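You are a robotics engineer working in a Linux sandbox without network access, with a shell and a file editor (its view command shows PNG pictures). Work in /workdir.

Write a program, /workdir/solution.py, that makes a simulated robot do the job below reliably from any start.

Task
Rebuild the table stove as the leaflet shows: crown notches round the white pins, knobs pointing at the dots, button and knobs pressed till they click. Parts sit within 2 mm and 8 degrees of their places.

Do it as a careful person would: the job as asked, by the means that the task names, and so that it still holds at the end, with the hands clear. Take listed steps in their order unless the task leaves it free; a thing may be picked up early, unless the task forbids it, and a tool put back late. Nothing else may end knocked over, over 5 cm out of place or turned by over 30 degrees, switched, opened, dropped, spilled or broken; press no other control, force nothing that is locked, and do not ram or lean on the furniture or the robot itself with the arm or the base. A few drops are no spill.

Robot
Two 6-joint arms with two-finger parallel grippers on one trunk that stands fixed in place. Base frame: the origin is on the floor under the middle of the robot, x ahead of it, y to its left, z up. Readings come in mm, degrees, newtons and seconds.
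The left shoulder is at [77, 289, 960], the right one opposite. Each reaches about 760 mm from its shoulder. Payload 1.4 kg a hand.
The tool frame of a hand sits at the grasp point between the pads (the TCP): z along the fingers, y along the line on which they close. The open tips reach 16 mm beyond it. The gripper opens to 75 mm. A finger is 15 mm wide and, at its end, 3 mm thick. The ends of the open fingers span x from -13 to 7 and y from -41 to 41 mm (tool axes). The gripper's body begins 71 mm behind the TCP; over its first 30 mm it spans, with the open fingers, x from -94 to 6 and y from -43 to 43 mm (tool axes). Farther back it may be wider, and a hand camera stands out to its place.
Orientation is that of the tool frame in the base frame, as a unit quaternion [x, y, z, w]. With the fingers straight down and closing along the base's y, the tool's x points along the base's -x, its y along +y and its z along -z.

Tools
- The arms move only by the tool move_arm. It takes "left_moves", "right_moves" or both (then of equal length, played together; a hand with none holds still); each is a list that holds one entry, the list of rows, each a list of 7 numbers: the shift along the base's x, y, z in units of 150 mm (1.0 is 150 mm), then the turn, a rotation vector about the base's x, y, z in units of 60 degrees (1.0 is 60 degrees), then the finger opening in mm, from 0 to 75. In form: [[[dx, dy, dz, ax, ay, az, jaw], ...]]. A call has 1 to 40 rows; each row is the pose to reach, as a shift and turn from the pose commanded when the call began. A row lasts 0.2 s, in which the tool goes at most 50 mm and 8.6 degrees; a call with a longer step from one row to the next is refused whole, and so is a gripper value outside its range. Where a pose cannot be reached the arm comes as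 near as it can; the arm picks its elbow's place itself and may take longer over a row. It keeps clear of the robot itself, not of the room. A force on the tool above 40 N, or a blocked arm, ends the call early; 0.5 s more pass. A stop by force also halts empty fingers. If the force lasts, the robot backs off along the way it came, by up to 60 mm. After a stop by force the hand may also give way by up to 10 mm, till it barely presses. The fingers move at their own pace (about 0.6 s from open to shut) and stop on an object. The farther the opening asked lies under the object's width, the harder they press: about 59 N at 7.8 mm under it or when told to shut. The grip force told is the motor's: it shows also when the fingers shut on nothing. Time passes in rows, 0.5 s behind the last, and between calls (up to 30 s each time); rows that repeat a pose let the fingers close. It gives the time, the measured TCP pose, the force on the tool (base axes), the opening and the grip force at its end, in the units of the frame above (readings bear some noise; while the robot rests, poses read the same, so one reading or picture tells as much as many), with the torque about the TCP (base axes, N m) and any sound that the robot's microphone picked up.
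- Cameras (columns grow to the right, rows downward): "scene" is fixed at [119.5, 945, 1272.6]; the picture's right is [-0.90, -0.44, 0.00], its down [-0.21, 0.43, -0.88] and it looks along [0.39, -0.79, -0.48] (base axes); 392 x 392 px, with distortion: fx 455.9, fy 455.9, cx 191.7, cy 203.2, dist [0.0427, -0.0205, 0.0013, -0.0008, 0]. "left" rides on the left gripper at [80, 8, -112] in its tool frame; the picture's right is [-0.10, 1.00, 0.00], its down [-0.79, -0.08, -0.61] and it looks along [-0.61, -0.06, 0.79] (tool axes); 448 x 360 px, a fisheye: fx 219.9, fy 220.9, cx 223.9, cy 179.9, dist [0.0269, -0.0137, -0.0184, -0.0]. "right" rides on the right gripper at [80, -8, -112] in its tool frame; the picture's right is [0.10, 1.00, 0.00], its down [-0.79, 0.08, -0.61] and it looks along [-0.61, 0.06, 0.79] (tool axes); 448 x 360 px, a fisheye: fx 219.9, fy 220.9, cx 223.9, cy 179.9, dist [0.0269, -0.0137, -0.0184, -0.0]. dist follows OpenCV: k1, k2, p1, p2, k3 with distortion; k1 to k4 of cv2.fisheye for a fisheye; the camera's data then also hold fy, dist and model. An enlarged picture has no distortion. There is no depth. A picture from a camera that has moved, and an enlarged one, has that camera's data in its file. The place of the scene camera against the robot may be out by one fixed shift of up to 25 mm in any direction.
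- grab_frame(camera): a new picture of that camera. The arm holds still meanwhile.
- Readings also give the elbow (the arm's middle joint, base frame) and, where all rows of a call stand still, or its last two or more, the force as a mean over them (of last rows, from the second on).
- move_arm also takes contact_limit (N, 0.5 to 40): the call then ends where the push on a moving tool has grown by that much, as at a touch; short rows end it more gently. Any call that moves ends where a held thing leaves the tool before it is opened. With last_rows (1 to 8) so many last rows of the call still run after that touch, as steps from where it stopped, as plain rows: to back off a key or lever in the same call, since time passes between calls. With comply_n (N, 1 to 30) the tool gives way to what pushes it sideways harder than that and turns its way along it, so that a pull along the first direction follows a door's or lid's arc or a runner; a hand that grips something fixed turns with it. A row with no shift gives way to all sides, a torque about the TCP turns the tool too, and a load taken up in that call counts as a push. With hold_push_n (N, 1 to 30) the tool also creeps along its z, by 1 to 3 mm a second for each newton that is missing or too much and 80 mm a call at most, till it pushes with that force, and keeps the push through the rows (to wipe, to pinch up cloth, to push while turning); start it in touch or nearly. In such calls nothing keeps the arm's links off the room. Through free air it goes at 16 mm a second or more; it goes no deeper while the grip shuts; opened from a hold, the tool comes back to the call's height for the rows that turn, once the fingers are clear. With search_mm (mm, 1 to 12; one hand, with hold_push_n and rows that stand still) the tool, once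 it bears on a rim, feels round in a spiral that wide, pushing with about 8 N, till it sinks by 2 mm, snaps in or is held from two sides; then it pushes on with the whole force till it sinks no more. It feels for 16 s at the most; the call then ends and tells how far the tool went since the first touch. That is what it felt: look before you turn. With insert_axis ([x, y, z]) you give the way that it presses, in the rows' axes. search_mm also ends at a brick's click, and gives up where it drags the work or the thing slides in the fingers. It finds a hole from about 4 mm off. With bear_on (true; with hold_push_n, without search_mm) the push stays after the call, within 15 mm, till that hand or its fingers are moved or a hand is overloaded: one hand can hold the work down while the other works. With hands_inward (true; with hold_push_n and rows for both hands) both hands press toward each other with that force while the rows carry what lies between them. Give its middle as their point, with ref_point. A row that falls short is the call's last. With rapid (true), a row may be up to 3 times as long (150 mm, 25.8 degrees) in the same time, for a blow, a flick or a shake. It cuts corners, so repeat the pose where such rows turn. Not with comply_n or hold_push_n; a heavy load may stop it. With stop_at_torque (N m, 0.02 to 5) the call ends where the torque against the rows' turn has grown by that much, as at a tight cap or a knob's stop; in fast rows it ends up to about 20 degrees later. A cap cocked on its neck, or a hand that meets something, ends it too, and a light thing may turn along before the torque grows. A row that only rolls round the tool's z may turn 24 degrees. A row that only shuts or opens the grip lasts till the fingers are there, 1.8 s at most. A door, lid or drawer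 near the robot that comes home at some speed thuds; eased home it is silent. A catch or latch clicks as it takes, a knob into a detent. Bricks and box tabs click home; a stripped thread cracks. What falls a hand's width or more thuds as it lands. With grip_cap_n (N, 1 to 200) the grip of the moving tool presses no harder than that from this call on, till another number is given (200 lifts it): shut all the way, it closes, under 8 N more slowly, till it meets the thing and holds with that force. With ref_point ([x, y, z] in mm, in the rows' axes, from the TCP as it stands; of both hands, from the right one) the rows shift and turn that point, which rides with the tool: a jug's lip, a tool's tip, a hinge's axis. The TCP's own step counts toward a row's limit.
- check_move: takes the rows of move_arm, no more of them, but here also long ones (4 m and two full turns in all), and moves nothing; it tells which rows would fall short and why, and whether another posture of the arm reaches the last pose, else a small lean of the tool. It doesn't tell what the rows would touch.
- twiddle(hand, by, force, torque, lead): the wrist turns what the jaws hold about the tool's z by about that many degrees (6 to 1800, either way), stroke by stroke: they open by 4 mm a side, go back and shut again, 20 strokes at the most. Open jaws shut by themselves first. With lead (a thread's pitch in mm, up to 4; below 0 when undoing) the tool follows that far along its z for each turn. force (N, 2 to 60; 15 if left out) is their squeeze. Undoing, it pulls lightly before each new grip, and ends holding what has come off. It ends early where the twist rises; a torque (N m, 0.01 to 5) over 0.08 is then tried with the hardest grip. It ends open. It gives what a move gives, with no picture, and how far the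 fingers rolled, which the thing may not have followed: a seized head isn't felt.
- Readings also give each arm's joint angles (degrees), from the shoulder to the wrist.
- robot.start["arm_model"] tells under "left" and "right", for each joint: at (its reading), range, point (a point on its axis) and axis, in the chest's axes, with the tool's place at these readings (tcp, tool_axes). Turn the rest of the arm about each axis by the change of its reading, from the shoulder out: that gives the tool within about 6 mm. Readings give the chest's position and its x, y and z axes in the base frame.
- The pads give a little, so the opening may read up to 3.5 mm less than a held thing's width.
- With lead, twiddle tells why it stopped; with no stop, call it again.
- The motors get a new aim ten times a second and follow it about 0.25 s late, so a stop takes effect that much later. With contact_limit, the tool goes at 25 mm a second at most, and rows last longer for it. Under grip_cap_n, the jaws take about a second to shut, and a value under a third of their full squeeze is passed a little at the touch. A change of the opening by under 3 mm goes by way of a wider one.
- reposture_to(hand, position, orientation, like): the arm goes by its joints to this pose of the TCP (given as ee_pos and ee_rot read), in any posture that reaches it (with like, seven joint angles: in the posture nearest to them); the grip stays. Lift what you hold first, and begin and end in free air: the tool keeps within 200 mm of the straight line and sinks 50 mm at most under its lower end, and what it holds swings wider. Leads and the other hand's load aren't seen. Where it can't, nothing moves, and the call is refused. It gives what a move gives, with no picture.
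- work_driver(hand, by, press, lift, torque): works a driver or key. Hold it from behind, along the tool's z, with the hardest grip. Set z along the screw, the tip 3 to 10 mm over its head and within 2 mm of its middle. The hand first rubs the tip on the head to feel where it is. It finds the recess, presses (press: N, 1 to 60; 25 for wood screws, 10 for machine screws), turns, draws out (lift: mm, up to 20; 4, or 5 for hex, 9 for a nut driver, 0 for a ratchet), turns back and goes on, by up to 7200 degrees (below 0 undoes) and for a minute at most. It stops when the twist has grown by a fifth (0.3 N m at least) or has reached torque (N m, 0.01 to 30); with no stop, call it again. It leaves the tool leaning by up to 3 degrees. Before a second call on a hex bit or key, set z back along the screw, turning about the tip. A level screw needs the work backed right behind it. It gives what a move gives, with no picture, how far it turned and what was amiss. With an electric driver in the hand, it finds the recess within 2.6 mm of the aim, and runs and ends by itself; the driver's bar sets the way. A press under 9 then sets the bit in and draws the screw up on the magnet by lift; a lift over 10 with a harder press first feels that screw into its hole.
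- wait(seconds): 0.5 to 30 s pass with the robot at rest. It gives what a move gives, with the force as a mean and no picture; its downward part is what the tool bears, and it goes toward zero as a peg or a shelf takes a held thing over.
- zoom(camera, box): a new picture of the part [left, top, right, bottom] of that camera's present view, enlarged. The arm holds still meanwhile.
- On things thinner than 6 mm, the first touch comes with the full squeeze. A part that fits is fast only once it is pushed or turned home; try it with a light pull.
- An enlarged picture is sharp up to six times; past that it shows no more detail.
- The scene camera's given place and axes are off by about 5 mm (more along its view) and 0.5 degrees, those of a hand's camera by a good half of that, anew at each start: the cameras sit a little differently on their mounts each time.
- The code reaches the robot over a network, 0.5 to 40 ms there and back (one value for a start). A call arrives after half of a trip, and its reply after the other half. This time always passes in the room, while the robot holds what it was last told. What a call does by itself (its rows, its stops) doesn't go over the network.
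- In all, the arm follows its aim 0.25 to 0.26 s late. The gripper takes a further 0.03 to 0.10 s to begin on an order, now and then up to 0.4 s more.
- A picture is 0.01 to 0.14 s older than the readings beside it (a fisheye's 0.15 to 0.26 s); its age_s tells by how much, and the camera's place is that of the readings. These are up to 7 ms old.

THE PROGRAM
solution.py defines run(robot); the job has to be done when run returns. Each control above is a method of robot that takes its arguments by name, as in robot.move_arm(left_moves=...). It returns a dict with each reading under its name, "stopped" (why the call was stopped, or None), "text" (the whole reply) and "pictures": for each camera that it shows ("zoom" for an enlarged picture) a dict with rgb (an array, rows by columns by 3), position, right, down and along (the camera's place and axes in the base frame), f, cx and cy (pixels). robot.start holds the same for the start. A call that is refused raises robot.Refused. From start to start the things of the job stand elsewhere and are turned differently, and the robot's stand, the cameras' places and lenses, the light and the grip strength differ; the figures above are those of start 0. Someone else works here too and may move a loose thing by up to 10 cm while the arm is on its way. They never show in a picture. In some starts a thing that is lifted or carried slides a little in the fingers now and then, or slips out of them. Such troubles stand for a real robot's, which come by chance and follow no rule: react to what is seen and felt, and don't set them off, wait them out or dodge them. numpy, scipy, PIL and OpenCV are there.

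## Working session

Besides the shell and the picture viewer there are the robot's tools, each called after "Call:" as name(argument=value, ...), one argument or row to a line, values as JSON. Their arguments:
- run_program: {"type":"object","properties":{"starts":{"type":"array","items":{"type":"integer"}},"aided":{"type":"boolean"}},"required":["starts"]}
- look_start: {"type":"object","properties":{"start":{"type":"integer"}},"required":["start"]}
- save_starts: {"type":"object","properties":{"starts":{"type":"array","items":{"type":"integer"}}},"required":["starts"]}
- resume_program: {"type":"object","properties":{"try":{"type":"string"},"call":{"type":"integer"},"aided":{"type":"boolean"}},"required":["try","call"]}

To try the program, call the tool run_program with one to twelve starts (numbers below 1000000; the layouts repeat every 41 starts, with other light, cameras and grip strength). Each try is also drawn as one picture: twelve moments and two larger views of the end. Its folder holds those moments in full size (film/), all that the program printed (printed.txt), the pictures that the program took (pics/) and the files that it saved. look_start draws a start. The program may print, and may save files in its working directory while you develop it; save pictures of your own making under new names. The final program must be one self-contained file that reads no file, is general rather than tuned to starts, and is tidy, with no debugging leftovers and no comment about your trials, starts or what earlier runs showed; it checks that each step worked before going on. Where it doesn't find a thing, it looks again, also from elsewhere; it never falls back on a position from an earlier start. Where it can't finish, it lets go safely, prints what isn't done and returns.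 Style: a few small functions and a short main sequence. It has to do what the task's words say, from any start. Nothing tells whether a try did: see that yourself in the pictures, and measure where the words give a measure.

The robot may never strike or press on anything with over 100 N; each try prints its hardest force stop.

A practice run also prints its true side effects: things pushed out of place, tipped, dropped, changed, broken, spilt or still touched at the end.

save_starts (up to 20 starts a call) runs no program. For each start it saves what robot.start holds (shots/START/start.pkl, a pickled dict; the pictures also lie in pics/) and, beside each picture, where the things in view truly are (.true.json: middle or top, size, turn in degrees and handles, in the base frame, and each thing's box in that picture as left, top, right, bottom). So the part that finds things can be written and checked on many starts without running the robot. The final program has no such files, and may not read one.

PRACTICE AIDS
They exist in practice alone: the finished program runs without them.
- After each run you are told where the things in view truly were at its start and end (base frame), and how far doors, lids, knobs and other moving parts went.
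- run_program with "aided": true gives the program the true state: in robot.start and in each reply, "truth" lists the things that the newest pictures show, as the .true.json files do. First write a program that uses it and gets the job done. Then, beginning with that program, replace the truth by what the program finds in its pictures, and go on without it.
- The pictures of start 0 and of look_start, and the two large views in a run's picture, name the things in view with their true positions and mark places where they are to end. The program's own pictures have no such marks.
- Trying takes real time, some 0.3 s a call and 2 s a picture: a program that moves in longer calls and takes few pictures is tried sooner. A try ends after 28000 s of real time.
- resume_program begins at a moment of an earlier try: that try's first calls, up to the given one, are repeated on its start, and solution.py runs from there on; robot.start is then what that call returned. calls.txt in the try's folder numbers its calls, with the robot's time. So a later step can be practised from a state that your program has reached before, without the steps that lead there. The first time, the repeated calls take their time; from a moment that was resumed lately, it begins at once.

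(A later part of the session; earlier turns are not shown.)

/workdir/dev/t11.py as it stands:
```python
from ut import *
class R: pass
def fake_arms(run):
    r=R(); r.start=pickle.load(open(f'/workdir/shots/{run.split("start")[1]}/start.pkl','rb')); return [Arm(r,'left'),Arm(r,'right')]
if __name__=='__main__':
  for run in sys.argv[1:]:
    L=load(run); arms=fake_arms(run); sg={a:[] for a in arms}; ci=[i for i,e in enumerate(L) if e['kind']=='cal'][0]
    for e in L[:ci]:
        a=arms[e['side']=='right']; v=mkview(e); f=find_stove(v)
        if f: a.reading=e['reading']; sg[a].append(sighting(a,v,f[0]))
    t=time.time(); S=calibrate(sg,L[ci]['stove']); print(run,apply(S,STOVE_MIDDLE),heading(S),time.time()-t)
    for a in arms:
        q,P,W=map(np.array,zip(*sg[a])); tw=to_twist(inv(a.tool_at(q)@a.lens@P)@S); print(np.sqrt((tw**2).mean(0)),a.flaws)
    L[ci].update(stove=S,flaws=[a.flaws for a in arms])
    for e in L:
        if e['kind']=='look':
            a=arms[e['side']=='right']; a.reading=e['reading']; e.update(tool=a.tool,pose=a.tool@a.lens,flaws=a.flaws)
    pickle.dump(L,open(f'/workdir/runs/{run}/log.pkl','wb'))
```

```bash
cd /workdir; cut -c1-190 runs/015_start4/printed.txt | head -230
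```

```text
  39  111 stove [536.5  81.3 802. ] 0.0 1 c [array([-7., -4., -1.]), array([ 6.,  1., -1.])]
  77  191 v31 [ 398. -448.  740.] large flame ring 0.65 [ 402. -451.  744.] tilt 2
  79  197 v32 [ 346. -204.  740.] small flame ring 0.73 [ 343. -205.  742.] tilt 1
  81  201 v33 [ 632. -244.  748.] large crown 0.90 [ 618. -235.  745.] tilt 0
  83  204 v34 [ 474. -288.  748.] small cap 0.84 [ 473. -280.  745.] tilt 11
  85  210 v35 [ 466. -350.  748.] button 0.83 [ 466. -349.  745.] tilt 1
  87  213 v36 [338. -84. 740.] large cap 0.65 [337. -75. 741.] tilt 31
  90  222 v37 [396. 372. 748.] pan support 0.70 [395. 373. 746.] tilt 1
  92  225 v38 [642. 464. 748.] nothing
  95  232 v39 [ 444. -142.  748.] knob 0.90 [ 442. -138.  747.] tilt 0
  97  235 v40 [ 354. -252.  740.] knob 0.81 [ 355. -264.  745.] tilt 20
 100  243 v41 [362. 448. 748.] nothing
 103  250 v42 [ 582. -352.  748.] small crown 0.86 [ 582. -352.  747.] tilt 0
 106  257 v43 [632. 448. 748.] pan support 0.67 [636. 460. 740.] tilt 5
 106  257 LEG small crown right cost 3.4 tilt 29 [ 582. -352.  747.] -> [554.  -7. 803.] final
 109  264   v45 measure_loose 0.92 [-0.1 -0.1 -0.  -0.6  2.  -1.1]
 112  266   v46 measure_loose 0.90 [ 0.1  0.  -0.1 -0.8 -0.3  0. ]
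 114  269   lower short 1.1 [-0.6  0.2] F [-0.1  0.7  1.1]
 119  274   gap 46.3 off [ 0.3 -0.3  0.3  1.7 -0.5  2.7]
 121  278   v47 measure_held 0.80 [-0.4 -0.1 -0.5 -2.2  2.   0.9]
 122  278   v48 stove 0.76 [ 0.1  0.  -0.  -0.2 -1.6 -0.7]
 126  281   v49 stove 0.74 [ 0.1  0.1 -0.   0.  -2.  -0.1]
 130  286   move r {'contact_limit': 9} [4.53 0.45] z 827.4 F [-1.3  0.1 -0.1] stopped in row 8 (right hand): the force on the tool changed by as much as was asked; the commanded pose now li
 131  286   lower short 2.0 [-0.6 -0.2] F [-6.3 -2.9  5.4]
 134  289   v50 seated 0.91 [-0.  -0.4 -0.1  0.7  0.2  3. ]
 134  289   v50 stove 0.70 [ 0.1  0.2  0.  -0.3 -1.7  1.6]
   seated? small crown 0.91 [ 0.05 -0.21 -0.13  0.43 -0.3   0.87]
 134  289 LEG large crown right cost 7.4 tilt 22 [ 618. -235.  745.] -> [480.   0. 802.] stop
 136  292   v52 measure_loose 0.88 [ 0.   0.  -0.1 -0.   0.7  1.3]
 139  294   v53 measure_loose 0.88 [-0.  -0.1 -0.2  0.2  0.2 -0.1]
 143  299   lower short 2.6 [-0.  -0.5] F [-0.4  0.2  1. ]
Trying again: the fingers missed the large crown
 145  302 LEG large crown right cost 7.5 tilt 29 [ 619. -235.  747.] -> [460.  40. 802.] stop
 147  305   v55 measure_loose 0.90 [ 0.1  0.3  0.1  1.  -0.   0.2]
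 151  308   v56 measure_loose 0.90 [-0.1 -0.1  0.  -0.9 -1.3 -1.3]
 154  312   lower short 1.5 [-0.1 -0.3] F [ 4.2  0.7 -0.2]
 157  315   gap 56.6 off [ 0.3  0.2 -0.1 -0.  -0.1 -0. ]
 159  319   v57 measure_held 0.84 [-0.2 -0.  -0.1 -1.2 -1.2  1.2]
 161  322   move r {'contact_limit': 6} [3.73 0.46] z 828.5 F [ 0.2 -0.8  1.8] stopped in row 4 (right hand): the force on the tool changed by as much as was asked; the commanded pose now li
 162  323   move r {'contact_limit': 6} [4.65 0.44] z 828.3 F [-3.8 -3.3  0. ] stopped in row 2 (right hand): the force on the tool changed by as much as was asked; the commanded pose now li
 162  323   lower short 4.5 [-0.2 -1.4] F [-3.8 -3.3  0. ]
 164  325 LEG large crown left cost 1.2 tilt 15 [460.  38. 802.] -> [554. 169. 803.] final
 167  333   v59 measure_loose 0.79 [ 0.2  0.  -0.2  0.3  2.1  0.7]
 171  336   v60 measure_loose 0.78 [ 0.   0.  -0.1  0.1 -0.5  0.1]
 174  339   lower short 2.1 [ 0.  -0.9] F [-0.6  1.1  0.6]
 179  345   gap 56.4 off [ 0.3  0.3 -0.2  0.5  0.  -0.3]
 182  352   v61 measure_held 0.78 [-0.2 -0.1  0.1 -0.8 -0.1  0.8]
 183  352   v62 stove 0.84 [ 0.   0.1 -0.3 -0.2  0.3 -0.9]
 187  355   v63 stove 0.78 [-0.1 -0.  -0.1  0.4  1.  -0.3]
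 191  359   lower short 3.2 [ 0.1 -0.2] F [ 0.6 -2.3  3.5]
 194  362   v64 seated 0.64 [-0.3  0.4  0.  -1.   1.1  2.7]
 194  362   v64 stove 0.38 [-0.2 -0.3  0.4 -1.6  1.1 -1.5]
   seated? large crown 0.64 [-0.32  0.67 -0.62  1.11  0.68  4.63]
Trying again: the large crown doesn't sit right
 194  362 LEG large crown left cost 1.4 tilt 25 [553. 171. 806.] -> [554. 169. 803.] final
 196  365   v66 measure_loose 0.80 [ 0.2 -0.1 -0.3 -0.5 -2.9 -2.1]
 200  368   v67 measure_loose 0.82 [-0.  -0.   0.1  0.8  0.9  1. ]
 204  372   lower short 3.1 [0.2 0. ] F [-0.2 -0.2  0.7]
Trying again: the fingers missed the large crown
 206  375 LEG large crown left cost 1.9 tilt 22 [553. 169. 805.] -> [554. 169. 803.] final
 208  380   v69 measure_loose 0.81 [ 0.4 -0.3  0.3 -2.   1.5 -2. ]
 212  383   v70 measure_loose 0.83 [ 0.1  0.1 -0.2 -0.2 -0.9  0. ]
 215  386   lower short 0.4 [-0.3 -0.2] F [ 2.1 -0.3  0.1]
 220  392   gap 56.3 off [-0.  -0.4  0.1  0.4 -0.2 -0.9]
 222  393   v71 measure_held 0.81 [-0.4  0.1 -0.3  0.7 -0.   0.4]
 223  393   v72 stove 0.67 [-0.1  0.   0.1 -2.   1.  -1.3]
 227  396   v73 stove 0.23 [-0.1 -0.6  1.2 -6.6  0.9 -2.2]
Trying again: the stove is not where it stood
 227  396 LEG large crown left cost 1.9 tilt 22 [551. 170. 803.] -> [554. 169. 803.] final
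 229  398   v75 measure_loose 0.82 [-0.1  0.   0.6  0.1  1.8 -0.5]
 231  400   v76 measure_loose 0.83 [-0.1 -0.1 -0.   0.5 -0.9 -0.9]
 235  404   lower short 1.5 [ 1.2 -0.2] F [-3.   0.4 -0.4]
 239  408   gap 56.3 off [-0.  -0.2 -0.1  0.1 -0.2  0.2]
 241  410   v77 measure_held 0.81 [ 0.2  0.4 -0.1 -0.3  0.1  0.8]
 242  410   v78 stove 0.67 [-0.   0.2 -0.1 -1.9  0.1 -1.4]
 246  413   v79 stove 0.27 [ 0.1 -0.9 -0.6 -6.5  1.4 -0.1]
 250  417   move l {'contact_limit': 9} [14.33  0.51] z 840.9 F [-1.5  0.7  1.1] stopped in row 6 (left hand): the force on the tool changed by as much as was asked; the commanded pose now l
 251  418   move l {'contact_limit': 9} [14.05  0.33] z 840.9 F [-1.4 -0.4  0.2] stopped in row 3 (left hand): the force on the tool changed by as much as was asked; the commanded pose now l
 251  418   lower short 14.1 [-0.  -0.2] F [-1.4 -0.4  0.2]
 252  429   move l {'hold_push_n': 10, 'search_mm': 4} [13.52  0.52] z 828.4 F [1.4 0.3 3.4] the left tool went since the first touch: [5.3, -1.3, -12.2] | stopped in row 2 (left hand): it s
 255  432   v80 seated 0.79 [ 0.1  1.  -0.   0.1 -0.   3.9]
 255  432   v80 stove 0.64 [ 0.   0.  -0.1 -1.5  0.4  2.4]
   seated? large crown 0.79 [-0.01 -0.01 -0.46  0.49  0.36  0.52]
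 255  432 LEG small flame ring right cost 4.1 tilt 29 [ 343. -205.  742.] -> [554.  -7. 824.] final
 258  439   v82 measure_loose 0.82 [-0.7  0.1 -0.  -4.6  0.5 -0.5]
 261  441   v83 measure_loose 0.81 [-0.1  0.2 -0.  -0.5  0.  -1. ]
 263  444   lower short 0.4 [-0.2  0.1] F [-0.2 -0.5  0.9]
 266  447   gap 31.8 off [-0.1  0.  -0.1 -0.5 -0.9 -0.3]
 268  450   v84 measure_held 0.72 [ 0.3 -0.  -0.  -0.1  2.4 -0.1]
 269  450   v85 stove 0.66 [ 0.   0.6  0.3 -1.2 -0.2  0.4]
 273  452   v86 stove 0.64 [-0.1  0.1  0.1 -0.9 -1.2 -0.4]
 277  456   move r {'contact_limit': 9} [7.17 1.07] z 850.7 F [-0.1  0.4  0.8] stopped in row 4 (right hand): the force on the tool changed by as much as was asked; the commanded pose now li
 278  457   move r {'contact_limit': 9} [9.87 0.56] z 850.6 F [0.9 0.3 1.3] stopped in row 3 (right hand): the force on the tool changed by as much as was asked; the commanded pose now lies 
 278  457   lower short 9.7 [0.7 0.7] F [0.9 0.3 1.3]
 279  474   move r {'hold_push_n': 10, 'search_mm': 4} [2.8  4.96] z 848.5 F [-1.3 -0.3  7.7] the right tool went since the first touch: [-0.1, -0.8, 0.5]
 280  475   move r {} [13.95  2.52] z 840.4 F [-0.9 -0.5  3.6] 
 281  477   move r {} [28.91  0.49] z 886.4 F [-3.  -2.2 -0.6] 
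 282  477   v87 seated 0.80 [-2.4  6.3 -0.   1.2  0.1  2.4]
 282  477   v87 stove 0.69 [-0.4  0.3 -0.2 -0.4 -1.8  0.5]
   seated? small flame ring 0.8 [-0.1   1.12 -0.    2.06  0.26  6.96]
Trying again: the small flame ring doesn't sit right
 282  477 LEG small flame ring right cost 4.5 tilt 35 [555.  -8. 832.] -> [554.  -7. 824.] final
 283  479   move r {} [29.23  0.6 ] z 886.6 F [0.5 0.3 0.7] 
 285  480   v89 measure_loose 0.79 [-0.  -0.   0.  -0.5  2.5 -0.5]
 289  483   v90 measure_loose 0.78 [ 0.1  0.  -0.   0.3 -1.2  0.6]
 293  487   lower short -0.5 [-0.3 -0.6] F [0.4 0.9 0.5]
 297  491   gap 31.6 off [-0.2  0.5  0.1 -1.2 -0.8 -0.9]
 299  493   v91 measure_held 0.73 [-0.6 -0.5 -0.   0.6  2.2 -1.1]
 300  493   v92 stove 0.70 [-0.2 -0.1  0.1 -0.4 -1.3  0.5]
 304  496   v93 stove 0.74 [-0.5 -0.1  0.1 -1.4 -0.5  0.4]
 308  500   move r {'contact_limit': 9} [12.6   1.73] z 851.8 F [1.7 0.1 0.5] stopped in row 5 (right hand): the force on the tool changed by as much as was asked; the commanded pose now lie
 309  502   move r {'contact_limit': 9} [11.01  1.93] z 851.8 F [0.8 0.3 0.3] stopped in row 4 (right hand): the force on the tool changed by as much as was asked; the commanded pose now lie
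 309  502   lower short 9.0 [4.7 3.7] F [0.8 0.3 0.3]
 310  519   move r {'hold_push_n': 10, 'search_mm': 4} [4.05 4.63] z 848.5 F [-2.6 -1.2  8.2] the right tool went since the first touch: [0.7, -0.8, 0.0]
 311  520   move r {} [3.05 5.11] z 850.1 F [0.2 0.3 0.8] right hand out of reach, approached as far as the arm can: row 1 (row 1: the arm can't take that pose from this posture; short by 0.
 312  522   move r {} [27.51  0.38] z 884.0 F [ 0.4  0.  -1.6] 
 313  522   v94 seated 0.35 [-11.8   1.1  -0.    2.1   0.3   0.4]
 313  522   v94 stove 0.60 [-0.8  0.5 -0.3 -1.3 -0.9  1.6]
   seated? small flame ring 0.35 [ -6.32 -10.61  -0.     9.26   3.97   3.27]
Trying again: the small flame ring doesn't sit right
 313  522 LEG small flame ring right cost 4.8 tilt 29 [561.  -4. 829.] -> [554.  -7. 824.] final
 314  524   move r {} [25.78  0.31] z 882.2 F [-1.1 -1.  -0.9] 
 316  526   v96 measure_loose 0.22 [-2.7  5.4 -0.  17.8 17.   2.2]
Trying again: the small flame ring is not where it lay
 325  543 v100 [506.  28. 802.] nothing
 327  545 v101 [592. -58. 802.] nothing
 329  548 v102 [504. -42. 802.] nothing
 331  549 v103 [506. -60. 802.] nothing
 333  553 v104 [506. 110. 802.] nothing
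 335  556 v105 [504.  46. 802.] nothing
 337  559 v106 [592. 110. 802.] nothing
 339  561 v107 [590. 128. 802.] nothing
 341  563 v108 [598.  48. 802.] small flame ring 0.75 [601.  47. 810.] tilt 13
 341  563 LEG small flame ring left cost 5.5 tilt 40 [601.  47. 810.] -> [554.  -7. 824.] final
 343  569   v110 measure_loose 0.75 [ 0.6  0.4  0.  -3.2 -0.6 -4.7]
 347  572   v111 measure_loose 0.72 [-0.1 -0.1  0.   0.1 -2.  -0.5]
 350  576   lower short -0.5 [-0.6 -0.4] F [-1.8  1.   0.9]
 355  581   gap 30.7 off [ 0.1  0.1 -0.1 -0.9  0.1 -0.8]
 357  583   v112 measure_held 0.79 [ 0.7  1.7 -0.   3.  -0.2 -1.5]
 358  583   v113 stove 0.62 [ 0.1  0.4 -0.2 -2.1 -1.2 -0.1]
 362  586   v114 stove 0.64 [-0.1  0.2  0.1 -0.2  0.1  0.6]
 366  590   move l {'contact_limit': 9} [4.96 0.49] z 848.0 F [-0.6  0.7  0.9] stopped in row 5 (left hand): the force on the tool changed by as much as was asked; the commanded pose now lie
 367  591   move l {'contact_limit': 9} [4.94 0.2 ] z 847.6 F [-0.3 -0.8  1. ] stopped in row 2 (left hand): the force on the tool changed by as much as was asked; the commanded pose now lie
 367  591   lower short 4.9 [-0.7  0.1] F [-0.3 -0.8  1. ]
 368  608   move l {'hold_push_n': 10, 'search_mm': 4} [4.6 2.2] z 842.9 F [-8.7  5.6 11.8] the left tool went since the first touch: [1.1, 0.4, -2.3]
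 369  610   move l {} [1.9  2.55] z 845.5 F [ 0.4  0.6 -0.1] left hand out of reach, approached as far as the arm can: row 1 (row 1: the arm can't take that pose from this posture; short by 
 370  612   move l {} [13.19  0.32] z 890.4 F [-1.1  0.4 -1.9] 
 371  612   v115 seated 0.71 [ 1.9 -0.8 -0.  -3.3  1.4  6.6]
 371  612   v115 stove 0.58 [ 0.6  1.2  0.1 -0.8  1.6  2.8]
   seated? small flame ring 0.71 [-0.75 -0.95  0.   -0.79  1.86  2.02]
 371  612 LEG large flame ring right cost 5.1 tilt 7 [ 402. -451.  744.] -> [360.   0. 740.] stop
 372  617   move l {} [12.94  0.25] z 1062.3 F [0.4 0.2 0.5] 
 375  622   v117 measure_loose 0.81 [-1.7  1.   0.  -1.6 -0.1 -3.6]
 378  624   v118 measure_loose 0.77 [-0.   0.   0.   0.4  2.4 -0.7]
 382  629   lower short 0.1 [-0.2  0.1] F [ 0.5 -0.9 -0.4]
 386  633   gap 40.9 off [-0.   0.3 -0.1 -1.1  0.6 -0.8]
 388  638   v119 measure_held 0.83 [ 0.2  0.2 -0.  -1.4 -1.7  0.1]
 392  642   move r {'contact_limit': 6} [5.28 0.15] z 761.2 F [-1.6 -1.   0.7] stopped in row 4 (right hand): the force on the tool changed by as much as was asked; the commanded pose now li
 393  643   move r {'contact_limit': 6} [5.96 0.23] z 761.3 F [-0.2  0.7  1.4] stopped in row 2 (right hand): the force on the tool changed by as much as was asked; the commanded pose now li
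 393  643   lower short 5.9 [ 0.7 -0.8] F [-0.2  0.7  1.4]
 395  646 LEG large flame ring left cost 1.9 tilt 22 [361.  -1. 742.] -> [554. 169. 824.] final
 399  656   v121 measure_loose 0.74 [ 0.   0.1 -0.  -3.2 -2.8  2.7]
 403  659   v122 measure_loose 0.72 [ 0.1  0.2 -0.  -1.   0.3 -0. ]
 407  664   lower short 1.8 [-0.  -0.6] F [-0.3  0.2  0.5]
 410  668   gap 40.6 off [-0.1  0.1 -0.1  0.2  0.3  1. ]
 412  670   v123 measure_held 0.77 [-0.  -0.1  0.  -0.1 -0.6 -1.4]
 413  670   v124 stove 0.60 [-0.2  0.9 -0.  -1.7  0.5 -0.5]
 417  674   v125 stove 0.63 [ 0.1  0.6 -0.1 -1.4  0.1 -0.3]
 421  678   move l {'contact_limit': 9} [4.3 0.6] z 844.8 F [ 1.6 -1.2  1.6] stopped in row 5 (left hand): the force on the tool changed by as much as was asked; the commanded pose now lies 
 422  679   lower short 2.8 [-0.6  0.8] F [-4.2  0.4  3.6]
 425  682   v126 seated 0.64 [-0.3  0.1 -0.  -0.7  0.3  4.1]
 425  682   v126 stove 0.62 [-0.3  1.1  0.  -1.7  0.3  1.7]
   seated? large flame ring 0.64 [ 0.34 -0.52 -0.   -0.98  0.01  2.4 ]
 425  682 LEG small cap right cost 27.0 tilt 15 [ 473. -280.  745.] -> [ 460. -200.  748.] stop
 428  690   v128 measure_loose 0.93 [ -2.1 -10.9   0.    2.    1.7   1.4]
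Trying again: the small cap lies otherwise than planned
 428  690 LEG small cap right cost 4.6 tilt 35 [ 476. -279.  746.] -> [554.  -7. 829.] final
 430  693   v130 measure_loose 0.86 [-0.4  0.3 -0.  -0.8 -1.   1.2]
 434  695   v131 measure_loose 0.75 [-0.2 -0.4  0.  -0.7 -0.5 -0.7]
 437  699   lower short 0.6 [-0.1 -0.4] F [ 0.3 -0.2  1.8]
 440  703   gap 40.6 off [-0.1  0.2  0.1  0.5  0.1  0.8]
 442  706   v132 measure_held 0.68 [-0.4 -0.4  0.   1.1  0.7  0.8]
 443  706   v133 stove 0.61 [-0.2  1.   0.7 -0.8 -0.   0.5]
 447  709   v134 stove 0.52 [ 0.1 -0.1  0.  -0.1 -1.4 -0.6]
 451  714   move r {'contact_limit': 9} [4.73 0.2 ] z 852.4 F [-4.  -2.  -0.1] stopped in row 5 (right hand): the force on the tool changed by as much as was asked; the commanded pose now li
 452  715   move r {'contact_limit': 9} [8.58 0.21] z 852.1 F [-2.2 -1.1  1. ] stopped in row 3 (right hand): the force on the tool changed by as much as was asked; the commanded pose now li
 452  715   lower short 8.5 [0.1 0.4] F [-2.2 -1.1  1. ]
 453  732   move r {'hold_push_n': 10, 'search_mm': 4} [5.3  0.82] z 846.8 F [-6.1 -2.   6.9] the right tool went since the first touch: [0.3, 0.1, 0.0]
 454  733   move r {} [9.02 1.09] z 843.2 F [ 0.4 -0.3  0.3] 
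 455  734   move r {} [12.45  0.35] z 894.9 F [-1.2 -0.2 -1.5] 
 456  734   v135 seated 0.93 [-0.2  0.7  0.   1.2 -0.   1.7]
 456  734   v135 stove 0.61 [-0.7  1.2  0.2  0.1 -1.   1.5]
   seated? small cap 0.93 [ 0.92 -1.17  0.    0.96  0.56  0.5 ]
 456  734 LEG large cap left cost 2.5 tilt 35 [337. -75. 741.] -> [554. 169. 829.] final
 457  739   move r {} [11.87  0.53] z 1047.1 F [1.6 0.1 1.2] 
 460  745   v137 measure_loose 0.33 [-20.3  10.9   0.    1.7  -6.8   6.6]
Trying again: the large cap lies otherwise than planned
 460  745 LEG large cap left cost 2.8 tilt 22 [339. -86. 744.] -> [554. 169. 829.] final
 462  751   v139 measure_loose 0.69 [ 0.1 -0.3  0.   1.2 -0.3  0.6]
 466  754   v140 measure_loose 0.69 [ 0.1  0.2 -0.  -1.2 -1.  -0.4]
 469  758   lower short 0.1 [-0.3 -0.4] F [ 0.6 -0.2  0. ]
 472  761   gap 50.6 off [-0.1  0.2  0.1 -0.9 -0.4 -0.2]
 474  765   v141 measure_held 0.72 [ 0.1 -0.3  0.  -0.4 -0.1 -0.8]
 475  765   v142 stove 0.64 [-0.   0.7 -0.3 -1.7  0.5 -0.7]
 479  768   v143 stove 0.65 [-0.   0.4 -0.3 -1.2 -0.2  0.1]
 482  771   lower short 1.5 [-0.2  0.5] F [0.5 0.8 0.6]
 485  774   v144 seated 0.81 [ 0.2 -0.2  0.   0.1 -0.3  2.8]
 485  774   v144 stove 0.64 [ 0.   1.  -0.2 -1.5 -0.2  1.7]
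   seated? large cap 0.81 [-0.13 -1.06 -0.   -0.08  0.31  0.26]
 485  774 LEG pan support left cost 3.2 tilt 29 [395. 373. 746.] -> [554.  -7. 802.] final
 487  777   v147 measure_loose 0.63 [-0.4 -0.  -0.1  0.8 -0.7  0.6]
 494  785   lower short -0.5 [ 0.8 -0.6] F [-0.1 -0.4  1.4]
 498  789   gap 5.2 off [ 0.1 -0.1 -0.3 -1.   1.  -1.4]
 500  793   v148 measure_held 0.31 [-0.5 -1.2  0.   3.4  1.3 -1.2]
 501  793   v149 stove 0.45 [-0.1  1.  -0.4 -1.2  0.5  1.4]
 505  797   v150 stove 0.51 [-0.   0.4  0.3 -1.1  1.4  2.7]
 509  801   lower short 4.5 [ 0.5 -1.7] F [ 0.5  0.2 -0.3]
 510  818   move l {'hold_push_n': 10, 'search_mm': 4} [10.81  1.28] z 857.2 F [-2.7  1.1  8.3] the left tool went since the first touch: [-0.9, 0.1, -4.7]
 511  820   move l {} [10.18  1.58] z 857.8 F [-0.4 -0.7  0.3] 
 512  822   move l {} [17.28  0.5 ] z 931.4 F [-0.9  0.3 -1.3] 
 513  822   v151 seated 0.62 [-0.4 -1.2  0.8  2.3 -2.   4.1]
 513  822   v151 stove 0.59 [-0.1  1.3 -0.4 -1.1  1.9  2.8]
   seated? pan support 0.62 [-0.17 -1.02  0.39  1.13 -1.06 -4.2 ]
Trying again: the pan support doesn't sit right
 513  822 LEG pan support right cost 2.6 tilt 22 [553.  -6. 801.] -> [554.  -7. 802.] final
 514  826   move l {} [16.21  0.88] z 1054.8 F [-0.4  0.4  0.1] 
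 517  832   v154 measure_loose 0.65 [ 0.2 -0.2  0.3 -0.9  1.1 -2.2]
 523  839   lower short 1.7 [-0.3  0.3] F [ 0.9 -0.3  1.5]
 528  844   gap 5.5 off [-0.  -0.2  0.   1.  -0.6 -0.2]
 530  845   v155 measure_held 0.61 [-0.1 -0.2 -0.3  0.4  1.3  0.5]
```

```bash
cd /workdir; cat dev/dimfit.py dev/t18.py dev/t17.py dev/mont.py; ls runs/015_start4 runs/015_start4/pics | head -30
```

```text
from ut import *
from scipy.spatial import cKDTree
def dimstep(make,p,data,fixed=(),reach=2,lam=2,poseprior=.02):
    keys=[k for k in p if k not in fixed]; sh=make(p); alt=[make({**p,k:p[k]+0.02}) for k in keys]; A=[];b=[]
    for m,(v,P) in enumerate(data):
        eye=apply(inv(P),v.eye); E=sh.edges(eye); px,n=v.trace(P,E); off,w=v.nearest_edges(px,n,reach)
        G=np.stack([((v.project(apply(P,E[:,:3]+.01*a))-px)*n).sum(1)/.01 for a in np.eye(3)],1)
        M=np.zeros((len(E),len(keys)+6*len(data))); M[:,len(keys)+6*m:len(keys)+6*m+6]=np.c_[np.radians(np.cross(E[:,:3],G)),G]
        for q,s2 in enumerate(alt):
            E2=s2.edges(eye); d,i=cKDTree(E2[:,:3]).query(E[:,:3]); M[:,q]=np.where(d<.06,(G*(E2[i,:3]-E[:,:3])).sum(1)/.02,0)
        w=np.sqrt(w/(1+(off/(.3*reach))**2)); A.append(M*w[:,None]); b.append(off*w)
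    A=np.vstack(A);b=np.concatenate(b); x=np.linalg.solve(A.T@A+np.diag(np.r_[np.ones(len(keys))*lam,np.ones(6*len(data))*poseprior]),A.T@b)
    p={**p,**{k:p[k]+x[q] for q,k in enumerate(keys)}}
    return p,[(v,P@from_twist(x[len(keys)+6*m:len(keys)+6*m+6])) for m,(v,P) in enumerate(data)]
def show(p): print({k:round(float(v),2) for k,v in p.items()})
from t17 import *
for s in range(31):
    b=fake_bench(s); L=[t for t in TR[s] if 'leaflet' in t['name']]
    far=[(p.kind.name,p.pose[:2,3].round(),round(float(lean(p.pose))),round(min(np.hypot(p.pose[0,3]-60,p.pose[1,3]+y) for y in (300,-300)))) for p in b.parts]
    far=[f for f in far if f[3]>665 or (s==24 and 'ring' in f[0]) or (s==25 and 'butt' in f[0])]
    if far: print(s,b.home[:2].round(),far)
print([(s,(np.array(t['centre'][:2])-[u for u in TR[s] if u['name']=='table stove'][0]['centre'][:2]).astype(int).tolist(),(np.array(t['centre'][:2])-([u for u in TR[s] if u['name']=='burner board'] or [t])[0]['centre'][:2]).astype(int).tolist(),t['yaw']) for s in range(31) for t in TR[s] if 'leaflet' in t['name']])
# offline planning on the true layouts
from ut import *
from t13 import kind_of
from t11 import fake_arms
TR=pickle.load(open('truths.pkl','rb'))
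def fake_bench(s):
    T=TR[s]; arms=fake_arms(f'start{s}'); st=[t for t in T if t['name']=='table stove'][0]
    for a in arms: a.flaws[0]=1e-6
    S=shift(*st['centre'][:2],STOVE_TOP)@turn('z',st['yaw']+90)@shift(17,0,0); b=Bench(arms,S,1)
    bb=[t for t in T if t['name']=='burner board'] or [dict(centre=[st['centre'][0]-25,st['centre'][1]-326],yaw=-90)]
    sb=[t for t in T if t['name']=='support board'] or [dict(centre=[st['centre'][0]-15,st['centre'][1]+300],yaw=-90)]
    for t,x,y in ((bb[0],145,110),(sb[0],160,85)):
        P=shift(*t['centre'][:2],748)@turn('z',t['yaw']+90); b.boards.append(apply(P,block(-x,x,-y,y,0)))
        if x==145: b.pegs=[apply(P,circle(0,o,7.5,r)) for o,r in ((76,19),(-76,14))]
    G=Terrain(b.boards+b.pegs)
    for t in T:
        if any(w in t['name'] for w in('board','table','leaflet')): continue
        k=kind_of(t['name']); ds=np.arange(0,360,10.); P=shift(*t['centre'])@turn('z',ds)@turn('y',t['tilt'])@turn('z',t['yaw']+90-ds)@shift(*-k.shape.middle)
        pts=apply(P,k.shape.points); d=(G.heights[tuple(np.moveaxis(G.cells(pts),-1,0))]-pts[...,2]); P=P[np.clip(d,0,None).sum(1).argmin()]
        if t['tilt']>60 and s==27: P=shift(*t['centre'])@turn('z',90)@turn('y',90)@shift(*-k.shape.middle)
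        b.parts.append(Part(k,P))
    return b
if __name__=='__main__':
  for s in map(int,sys.argv[1:]):
    b=fake_bench(s); out=[]; t=time.time()
    for seat in b.seats():
        txt=seat.kind.name.split()[-1][:4]+':'
        if not b.loose(seat.kind): continue
        for n in range(5):
            leg=min((plan(b,p,seat) for p in b.loose(seat.kind)),key=lambda l:l.cost)
            if leg.cost>=NEVER: txt+='FAIL'; b.parts.remove(leg.part); break
            txt+='%s%d/%d'%(leg.arm.side[0].upper(),180-lean(leg.grip),leg.cost)+('' if leg.final else '>'); leg.part.pose=leg.goal
            if leg.final: leg.part.seat=seat; break
        out.append(txt)
    print(s,' '.join(out),'%.0fs'%(time.time()-t),flush=True)
import cv2,numpy as np,sys,glob
def mont(ims,out,cols=3,scale=1.0,labels=None):
    ims=[cv2.resize(i,None,fx=scale,fy=scale,interpolation=cv2.INTER_CUBIC if scale>1 else cv2.INTER_AREA) if scale!=1 else i.copy() for i in ims]
    H=max(i.shape[0] for i in ims);W=max(i.shape[1] for i in ims)
    rows=(len(ims)+cols-1)//cols
    m=np.zeros((rows*H,cols*W,3),np.uint8)
    for k,i in enumerate(ims):
        if labels: cv2.putText(i,labels[k],(4,14),cv2.FONT_HERSHEY_SIMPLEX,0.45,(0,255,255),1)
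        m[k//cols*H:k//cols*H+i.shape[0],k%cols*W:k%cols*W+i.shape[1]]=i
    cv2.imwrite(out,m)
if __name__=='__main__':
    cols=int(sys.argv[1]); sc=float(sys.argv[2]); fs=sys.argv[3:]
    mont([cv2.imread(f) for f in fs],'/workdir/v/m.png',cols,sc,[f.split('/')[-1][:-4] for f in fs])
runs/015_start4:
all.txt
calls.txt
film
film.png
log.pkl
pics
printed.txt
solution.py

runs/015_start4/pics:
000_left.json
000_left.png
000_right.json
000_right.png
000_scene.json
000_scene.png
004_zoom.json
004_zoom.png
008_zoom.json
008_zoom.png
012_zoom.json
012_zoom.png
016_zoom.json
016_zoom.png
020_zoom.json
020_zoom.png
023_zoom.json
023_zoom.png
027_zoom.json
```

```bash
cd /workdir; cut -c1-170 runs/015_start4/printed.txt | tail -n +231 | grep -v "contact_limit" | tail -60; echo ------; cut -c1-170 runs/015_start9/printed.txt | grep -v "measure_loose" | head -150
```

```text
 569  881   v165 seated 0.70 [ 0.1 -0.1 -0.1 -2.5  1.2 -1.6]
 569  881   v165 stove 0.63 [-0.8  1.4  0.5 -2.5 -0.1  2.8]
   seated? pan support 0.7 [ 0.7  -0.93 -0.3  -0.15 -0.12 -4.27]
Trying again: the pan support doesn't sit right
 569  881 LEG pan support right cost 2.5 tilt 22 [551.  -7. 801.] -> [554.  -7. 802.] final
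 571  883   v168 measure_loose 0.64 [-0.1 -0.1 -0.1 -0.4 -1.4 -1.8]
 578  891   lower short 2.6 [-0.4  0.6] F [ 0.1 -0.1  0.2]
Trying again: the fingers missed the pan support
 580  894 LEG pan support left cost 3.2 tilt 29 [552.  -7. 799.] -> [554.  -7. 802.] final
 583  901   v171 measure_loose 0.59 [ 0.1  0.3 -0.3 -0.4  0.5 -0.1]
 589  909   lower short 1.8 [0.  0.3] F [-0.8  0.   0.1]
 594  914   gap 5.6 off [-0.   0.1 -0.1 -0.3 -0.2 -0.4]
 596  916   v172 measure_held 0.59 [-0.1 -0.1  0.1 -0.3 -0.2 -0.5]
 597  916   v173 stove 0.44 [ 0.   1.2  0.1 -2.   0.6  2. ]
 601  920   v174 stove 0.53 [-0.   0.3  0.2 -1.   0.7  1.8]
 603  922   move l {} [6.35 1.64] z 873.6 F [-2.1  1.2 -2.1] 
 605  924   lower short 1.8 [ 0.1 -0.3] F [-2.7  1.2 -1.2]
 608  927   v175 seated 0.62 [ 0.3  0.1 -0.3 -2.2  1.3 -3.7]
 608  927   v175 stove 0.60 [-0.   1.4 -0.4 -2.1 -0.5  2. ]
   seated? pan support 0.62 [-0.26 -1.06  0.26  0.19 -1.49 -4.28]
Trying again: the pan support doesn't sit right
 608  927 LEG pan support left cost 3.2 tilt 29 [552.  -9. 800.] -> [554.  -7. 802.] final
 610  930   v178 measure_loose 0.58 [ 0.  -0.  -0.1 -0.2  0.7 -0.9]
 615  937   lower short 2.5 [ 0.2 -0.1] F [0.4 0.  1.2]
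 618  941   gap 5.2 off [ 0.2  0.2 -0.2 -1.1  0.2  0.6]
 620  942   v179 measure_held 0.59 [-0.7 -0.1  0.   0.2 -0.9 -0.4]
 621  942   v180 stove 0.44 [-0.1  0.7  0.1 -0.9  1.   1.2]
 623  945   v181 stove 0.53 [-0.1  0.3  0.2 -0.5  1.3  1. ]
 627  948   lower short 2.5 [ 0.  -0.9] F [ 0.3 -0.1  0.5]
 630  952   v182 seated 0.62 [ 0.3  0.1 -0.5 -2.1  1.3 -1.8]
 630  952   v182 stove 0.58 [-0.   1.4 -0.3 -1.8 -0.7  3.7]
   seated? pan support 0.62 [-0.32 -1.07  0.    0.33 -1.19 -4.18]
Trying again: the pan support doesn't sit right
 630  952 LEG pan support left cost 3.2 tilt 29 [552.  -9. 802.] -> [554.  -7. 802.] final
 632  954   v185 measure_loose 0.58 [ 0.1 -0.1 -0.1 -0.1  1.  -2.8]
 637  962   lower short 2.0 [-0.3  0.6] F [-0.9 -0.4  0. ]
 641  966   gap 5.4 off [-0.1  0.3 -0.1 -1.2  0.1  1.3]
 643  967   v186 measure_held 0.58 [-0.3 -0.1  0.1  0.4 -0.8 -0.4]
 644  967   v187 stove 0.43 [-0.1  0.8  0.1 -1.   0.8  1.7]
 648  971   v188 stove 0.51 [ 0.   0.2  0.  -2.1 -0.5  1.7]
 651  973   move l {} [6.04 1.45] z 872.7 F [-1.7  1.8 -2.6] 
 652  975   lower short 3.4 [ 0.  -0.7] F [ 0.9 -0.7 -1.2]
 655  978   v189 seated 0.63 [ 0.5  0.3 -1.   0.2  0.7 -4.3]
 655  978   v189 stove 0.58 [ 0.   1.4 -0.3 -2.8 -0.3  2.7]
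   seated? pan support 0.63 [-0.32 -0.98 -0.61  0.34 -0.74 -4.25]
Trying again: the pan support doesn't sit right
 655  978 LEG pan support left cost 3.2 tilt 29 [551.  -8. 801.] -> [554.  -7. 802.] final
 657  980   v192 measure_loose 0.59 [-0.   0.   0.2  1.9 -1.5 -1.7]
 660  986   lower short 0.1 [-0.3  0.6] F [-0.1  0.   0.7]
 665  991   gap 5.3 off [-0.1  0.2 -0.2 -0.9 -1.1 -0.3]
 667  992   v193 measure_held 0.58 [-0.2  0.5 -0.  -1.2 -0.1  0.4]
 668  992   v194 stove 0.43 [-0.2  0.5 -0.1 -2.1 -1.3  0.8]
 672  996   v195 stove 0.54 [-0.   0.2 -0.1 -1.8 -1.6  3.3]
 676 1000   lower short 2.1 [0.2 0.1] F [-0.4 -0.7 -0.1]
 679 1003   v196 seated 0.64 [ 0.3 -0.1 -0.1  2.4  0.4 -4.3]
 679 1003   v196 stove 0.60 [ 0.   1.5 -0.4 -2.1  0.5  2.8]
   seated? pan support 0.64 [-0.21 -1.    0.23  0.33  0.18 -3.88]
Trying again: the pan support doesn't sit right
Not done: the pan support and what follows it.
 END calls 680 pics 164 real 1559 cpu 114
------
  40  118 stove [563.  126.6 802.1] 0.3 1 c [array([ 4., -9., -1.]), array([-9.,  1., -1.])]
  80  197 v32 [ 410. -334.  740.] button 0.96 [ 411. -336.  738.] tilt 0
  82  203 v33 [ 346. -290.  740.] small flame ring 0.70 [ 334. -287.  744.] tilt 0
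  84  210 v34 [ 642. -104.  748.] large crown 0.88 [ 635. -105.  745.] tilt 0
  86  216 v35 [ 378. -148.  748.] large flame ring 0.76 [ 375. -137.  752.] tilt 0
  88  219 v36 [ 480. -248.  748.] knob 0.87 [ 482. -248.  747.] tilt 1
  90  223 v37 [ 448. -150.  748.] knob 0.81 [ 447. -149.  747.] tilt 0
  92  228 v38 [ 572. -194.  748.] small cap 0.74 [ 575. -192.  744.] tilt 12
  94  233 v39 [ 620. -378.  740.] small crown 0.86 [ 619. -377.  737.] tilt 1
  97  240 v40 [576. 486. 748.] pan support 0.73 [574. 483. 741.] tilt 5
  99  242 v41 [374. 424. 748.] pan support 0.71 [367. 424. 746.] tilt 0
 101  247 v42 [598. -98. 748.] nothing
 103  251 v43 [444. 440. 748.] nothing
 106  259 v44 [ 542. -282.  748.] large cap 0.93 [ 547. -285.  747.] tilt 7
 106  259 LEG small crown right cost 11.0 tilt 29 [ 619. -377.  737.] -> [480.   0. 802.] stop
 116  272   lower short 1.2 [-0. -1.] F [ 1.  -0.3 -0.5]
 121  277   gap 46.4 off [ 0.2  0.2 -0.1 -0.1  0.4 -0.5]
 123  281   v48 measure_held 0.81 [ 0.  -0.4  0.1 -0.2 -0.2  1.1]
 127  285   lower short 3.2 [0.6 0.3] F [-0.1 -1.3  1.1]
 129  288 LEG small crown left cost 4.6 tilt 35 [481.   0. 801.] -> [580.  39. 803.] final
 138  302   lower short 0.1 [-0.6  0.1] F [-0.1  0.1  0.6]
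 143  307   gap 46.5 off [ 0.1 -0.1  0.2 -0.3  0.8  0.4]
 145  311   v52 measure_held 0.78 [-0.3  0.3  0.1  0.6 -1.1 -0.8]
 146  311   v53 stove 0.72 [-0.1 -0.2  0.3  1.6  2.6  0. ]
 150  314   v54 stove 0.71 [-0.2 -0.   0.3  1.3  2.2  0.7]
 154  318   move l {'contact_limit': 9} [9.2  0.74] z 839.7 F [ 3.4 -2.4 -0.6] stopped in row 6 (left hand): the force on the tool changed by as much as was asked; the co
 155  319   lower short 2.7 [0.1 0.3] F [-1.8  0.6  4.7]
 158  322   v55 seated 0.86 [ 0.  -0.5  0.   1.1 -0.4  2.6]
 158  322   v55 stove 0.69 [-0.2 -0.1  0.2  1.8  2.1  2.8]
   seated? small crown 0.86 [-0.03 -0.26  0.13  0.65 -0.04  0.68]
 158  322 LEG large crown right cost 10.7 tilt 40 [ 635. -105.  745.] -> [480.  80. 802.] stop
 169  338   lower short 1.3 [-0.3  0.3] F [-0.1  0.4  1.2]
 174  343   gap 56.7 off [-0.   0.3  0.1 -1.2 -0.7  1.4]
 176  346   v59 measure_held 0.75 [-0.2  0.1 11.  -0.4 -1.1  1.1]
 180  350   lower short 3.9 [1.9 0.9] F [-2.4 -1.5  2.4]
 182  353 LEG large crown left cost 1.6 tilt 15 [482.  81. 802.] -> [579. 215. 803.] final
Trying again: the large crown lies otherwise than planned
 185  361 LEG large crown left cost 2.7 tilt 25 [484.  78. 803.] -> [579. 215. 803.] final
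 194  370   lower short 1.4 [0.  0.1] F [0.7 0.1 0.6]
 198  374   gap 56.5 off [ 0.  -0.   0.2  0.2 -0.4  0.3]
 201  382   v65 measure_held 0.85 [-0.  -0.3 -0.  -0.2  0.3 -0.4]
 202  382   v66 stove 0.90 [ 0.2  0.2 -0.2 -1.4  0.3 -0.3]
 206  385   v67 stove 0.90 [ 0.2  0.1 -0.1 -1.1  0.8  0.3]
 210  389   lower short 3.0 [0.1 0.8] F [-5.4  2.7  0.3]
 213  392   v68 seated 0.82 [-0.1  0.4  0.1  0.2  1.6  2.5]
 213  392   v68 stove 0.92 [ 0.2  0.1  0.1 -1.1  2.8  2.2]
   seated? large crown 0.82 [-0.18  0.18 -0.12  0.36  0.36  1.05]
 213  392 LEG small flame ring right cost 7.8 tilt 7 [ 334. -287.  744.] -> [380. -60. 740.] stop
 224  410   lower short 1.9 [ 0.5 -0.2] F [-1.7 -0.4  5.2]
 228  413   move r {} [6.71 1.59] z 761.1 F [-0.4 -1.6 11.8] 
 229  414   gap 31.5 off [-0.5  0.9  0.2 -3.9 -1.6 -0.8]
 232  422   v72 measure_held 0.81 [-0.5  0.5 -0.   3.6  1.  -1.8]
 235  426   move r {'contact_limit': 6} [6.66 0.26] z 764.0 F [0.9 0.6 1.3] stopped in row 4 (right hand): the force on the tool changed by as much as was asked; the comm
 236  427   move r {'contact_limit': 6} [6.61 0.13] z 764.0 F [0.4 1.  0.8] stopped in row 3 (right hand): the force on the tool changed by as much as was asked; the comm
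 236  427   lower short 6.6 [0.1 0.1] F [0.4 1.  0.8]
 238  429 LEG small flame ring left cost 4.7 tilt 35 [380. -60. 743.] -> [580.  39. 824.] final
 248  446   lower short 0.5 [0.1 0.4] F [-1.4  0.   1.5]
 253  452   gap 30.6 off [-0.  -0.  -0.1  0.5 -0.4 -0.4]
 255  454   v76 measure_held 0.70 [ 0.3  0.2 -0.  -0.4  2.5  1.2]
 256  454   v77 stove 0.59 [-0.1  0.2 -0.1  0.  -0.1  1.3]
 260  458   v78 stove 0.64 [-0.2 -0.2  0.1  1.2  1.5  1. ]
 264  462   lower short 5.8 [-0.2 -0.5] F [-2.8  2.1  4.2]
 265  479   move l {'hold_push_n': 10, 'search_mm': 4} [1.83 0.74] z 843.2 F [-3.5  1.6  9.2] the left tool went since the first touch: [0.2, 0.2, -2.8]
 267  481   move l {} [6.23 0.49] z 892.1 F [ 0.6 -0.1 -0.6] 
 268  481   v79 seated 0.69 [ 0.7 -0.  -0.  -1.6 -2.2  3.8]
 268  481   v79 stove 0.63 [0.6 0.6 0.2 0.9 1.3 2.3]
   seated? small flame ring 0.69 [-1.03 -0.88 -0.   -1.57  1.62  2.41]
 268  481 LEG large flame ring left cost 2.0 tilt 15 [ 375. -137.  752.] -> [579. 215. 824.] final
Trying again: the large flame ring lies otherwise than planned
 270  487 LEG large flame ring left cost 2.1 tilt 25 [ 383. -140.  756.] -> [579. 215. 824.] final
 271  489   move l {} [6.91 0.74] z 821.0 F [-0.3  0.7 -0.6] 
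 278  495   lower short -0.0 [ 0.3 -0.3] F [-1.3  2.6 -0.1]
 280  497   move l {} [6.18 0.65] z 771.2 F [ 1.1 -1.9 -1.4] 
 281  497   move l {} [6.73 0.61] z 772.5 F [ 0.5 -1.6 -0.6] 
 283  500   move l {} [6.67 0.62] z 827.7 F [-0.7  2.  -1.1] 
 283  500   gap 40.4 off [-0.1 -0.1 -0.2 -0.  -0.9 -0.5]
 284  504   move l {} [6.4  0.77] z 870.9 F [ 0.4 -0.8 -0.5] 
 285  504   v85 measure_held 0.79 [ 0.2  0.7  0.   2.   1.5 -0.3]
 286  504   v86 stove 0.85 [-0.2 -0.  -0.1 -1.3  0.8 -0. ]
 287  506   move l {} [6.7  0.96] z 851.2 F [ 5.  -2.  -0.3] 
 288  507   move l {} [7.43 0.84] z 850.8 F [ 1.6 -1.1 -0.1] 
 289  507   move l {} [6.99 0.67] z 852.4 F [-0.2 -0.1 -0.9] 
 290  507   v87 stove 0.79 [-0.3  0.5  0.1 -0.5  2.1  0.4]
 294  511   lower short 4.3 [0.1 0. ] F [-4.   1.2  3.5]
 297  514   v88 seated 0.72 [-0.5 -2.7  0.   0.2  0.1  3.7]
 297  514   v88 stove 0.76 [-0.4  0.9  0.  -1.2  1.7  1.9]
   seated? large flame ring 0.72 [ 1.82 -2.89 -0.    0.82  0.69  4.07]
Trying again: the large flame ring doesn't sit right
 297  514 LEG large flame ring left cost 2.1 tilt 22 [579. 217. 830.] -> [579. 215. 824.] final
 306  525   lower short 1.5 [-0.7 -0.3] F [0.4 0.5 0.9]
 310  530   move l {} [6.02 0.29] z 898.9 F [-1.5  0.4 -2.4] 
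 310  530   gap 40.5 off [ 0.2 -0.1  0.   0.2  0.5  0.7]
 312  532   v92 measure_held 0.77 [ 0.   0.1 -0.  -0.3 -0.  -0.5]
 313  532   v93 stove 0.71 [-0.3  0.6 -0.1 -1.   0.5 -0.6]
 317  535   v94 stove 0.55 [-0.1 -0.6  0.  -1.3  2.5 -1.3]
 318  536   move l {} [6.93 0.39] z 850.1 F [ 2.8 -0.2  0.5] 
 319  536   move l {} [7.12 0.14] z 851.8 F [-2.   0.3 -1.9] 
 321  539   move l {'contact_limit': 9} [2.45 0.15] z 845.1 F [-1.  -0.5  1. ] stopped in row 6 (left hand): the force on the tool changed by as much as was asked; the co
 322  540   move l {'contact_limit': 9} [6.9  0.32] z 846.5 F [-1.7  0.5  0.9] stopped in row 2 (left hand): the force on the tool changed by as much as was asked; the co
 322  540   lower short 6.8 [-0.4  0.6] F [-1.7  0.5  0.9]
 323  557   move l {'hold_push_n': 10, 'search_mm': 4} [2.79 0.94] z 843.8 F [-1.4 -2.1  8.6] the left tool went since the first touch: [0.1, -0.1, -0.1]
 325  560   move l {} [10.08  0.58] z 891.6 F [-0.7  0.1 -1.7] 
 326  560   v95 seated 0.68 [ 0.4 -0.1  0.  -0.7 -0.9  2.6]
 326  560   v95 stove 0.65 [-0.2  0.9 -0.  -0.5  2.4  0.7]
   seated? large flame ring 0.68 [ 0.38 -1.44 -0.   -0.67  0.4   2.18]
Not done: the small cap and what follows it.
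 327  564   move l {} [8.38 0.73] z 1052.7 F [-0.6 -0.5 -0.3] 
 END calls 328 pics 86 real 800 cpu 71
```

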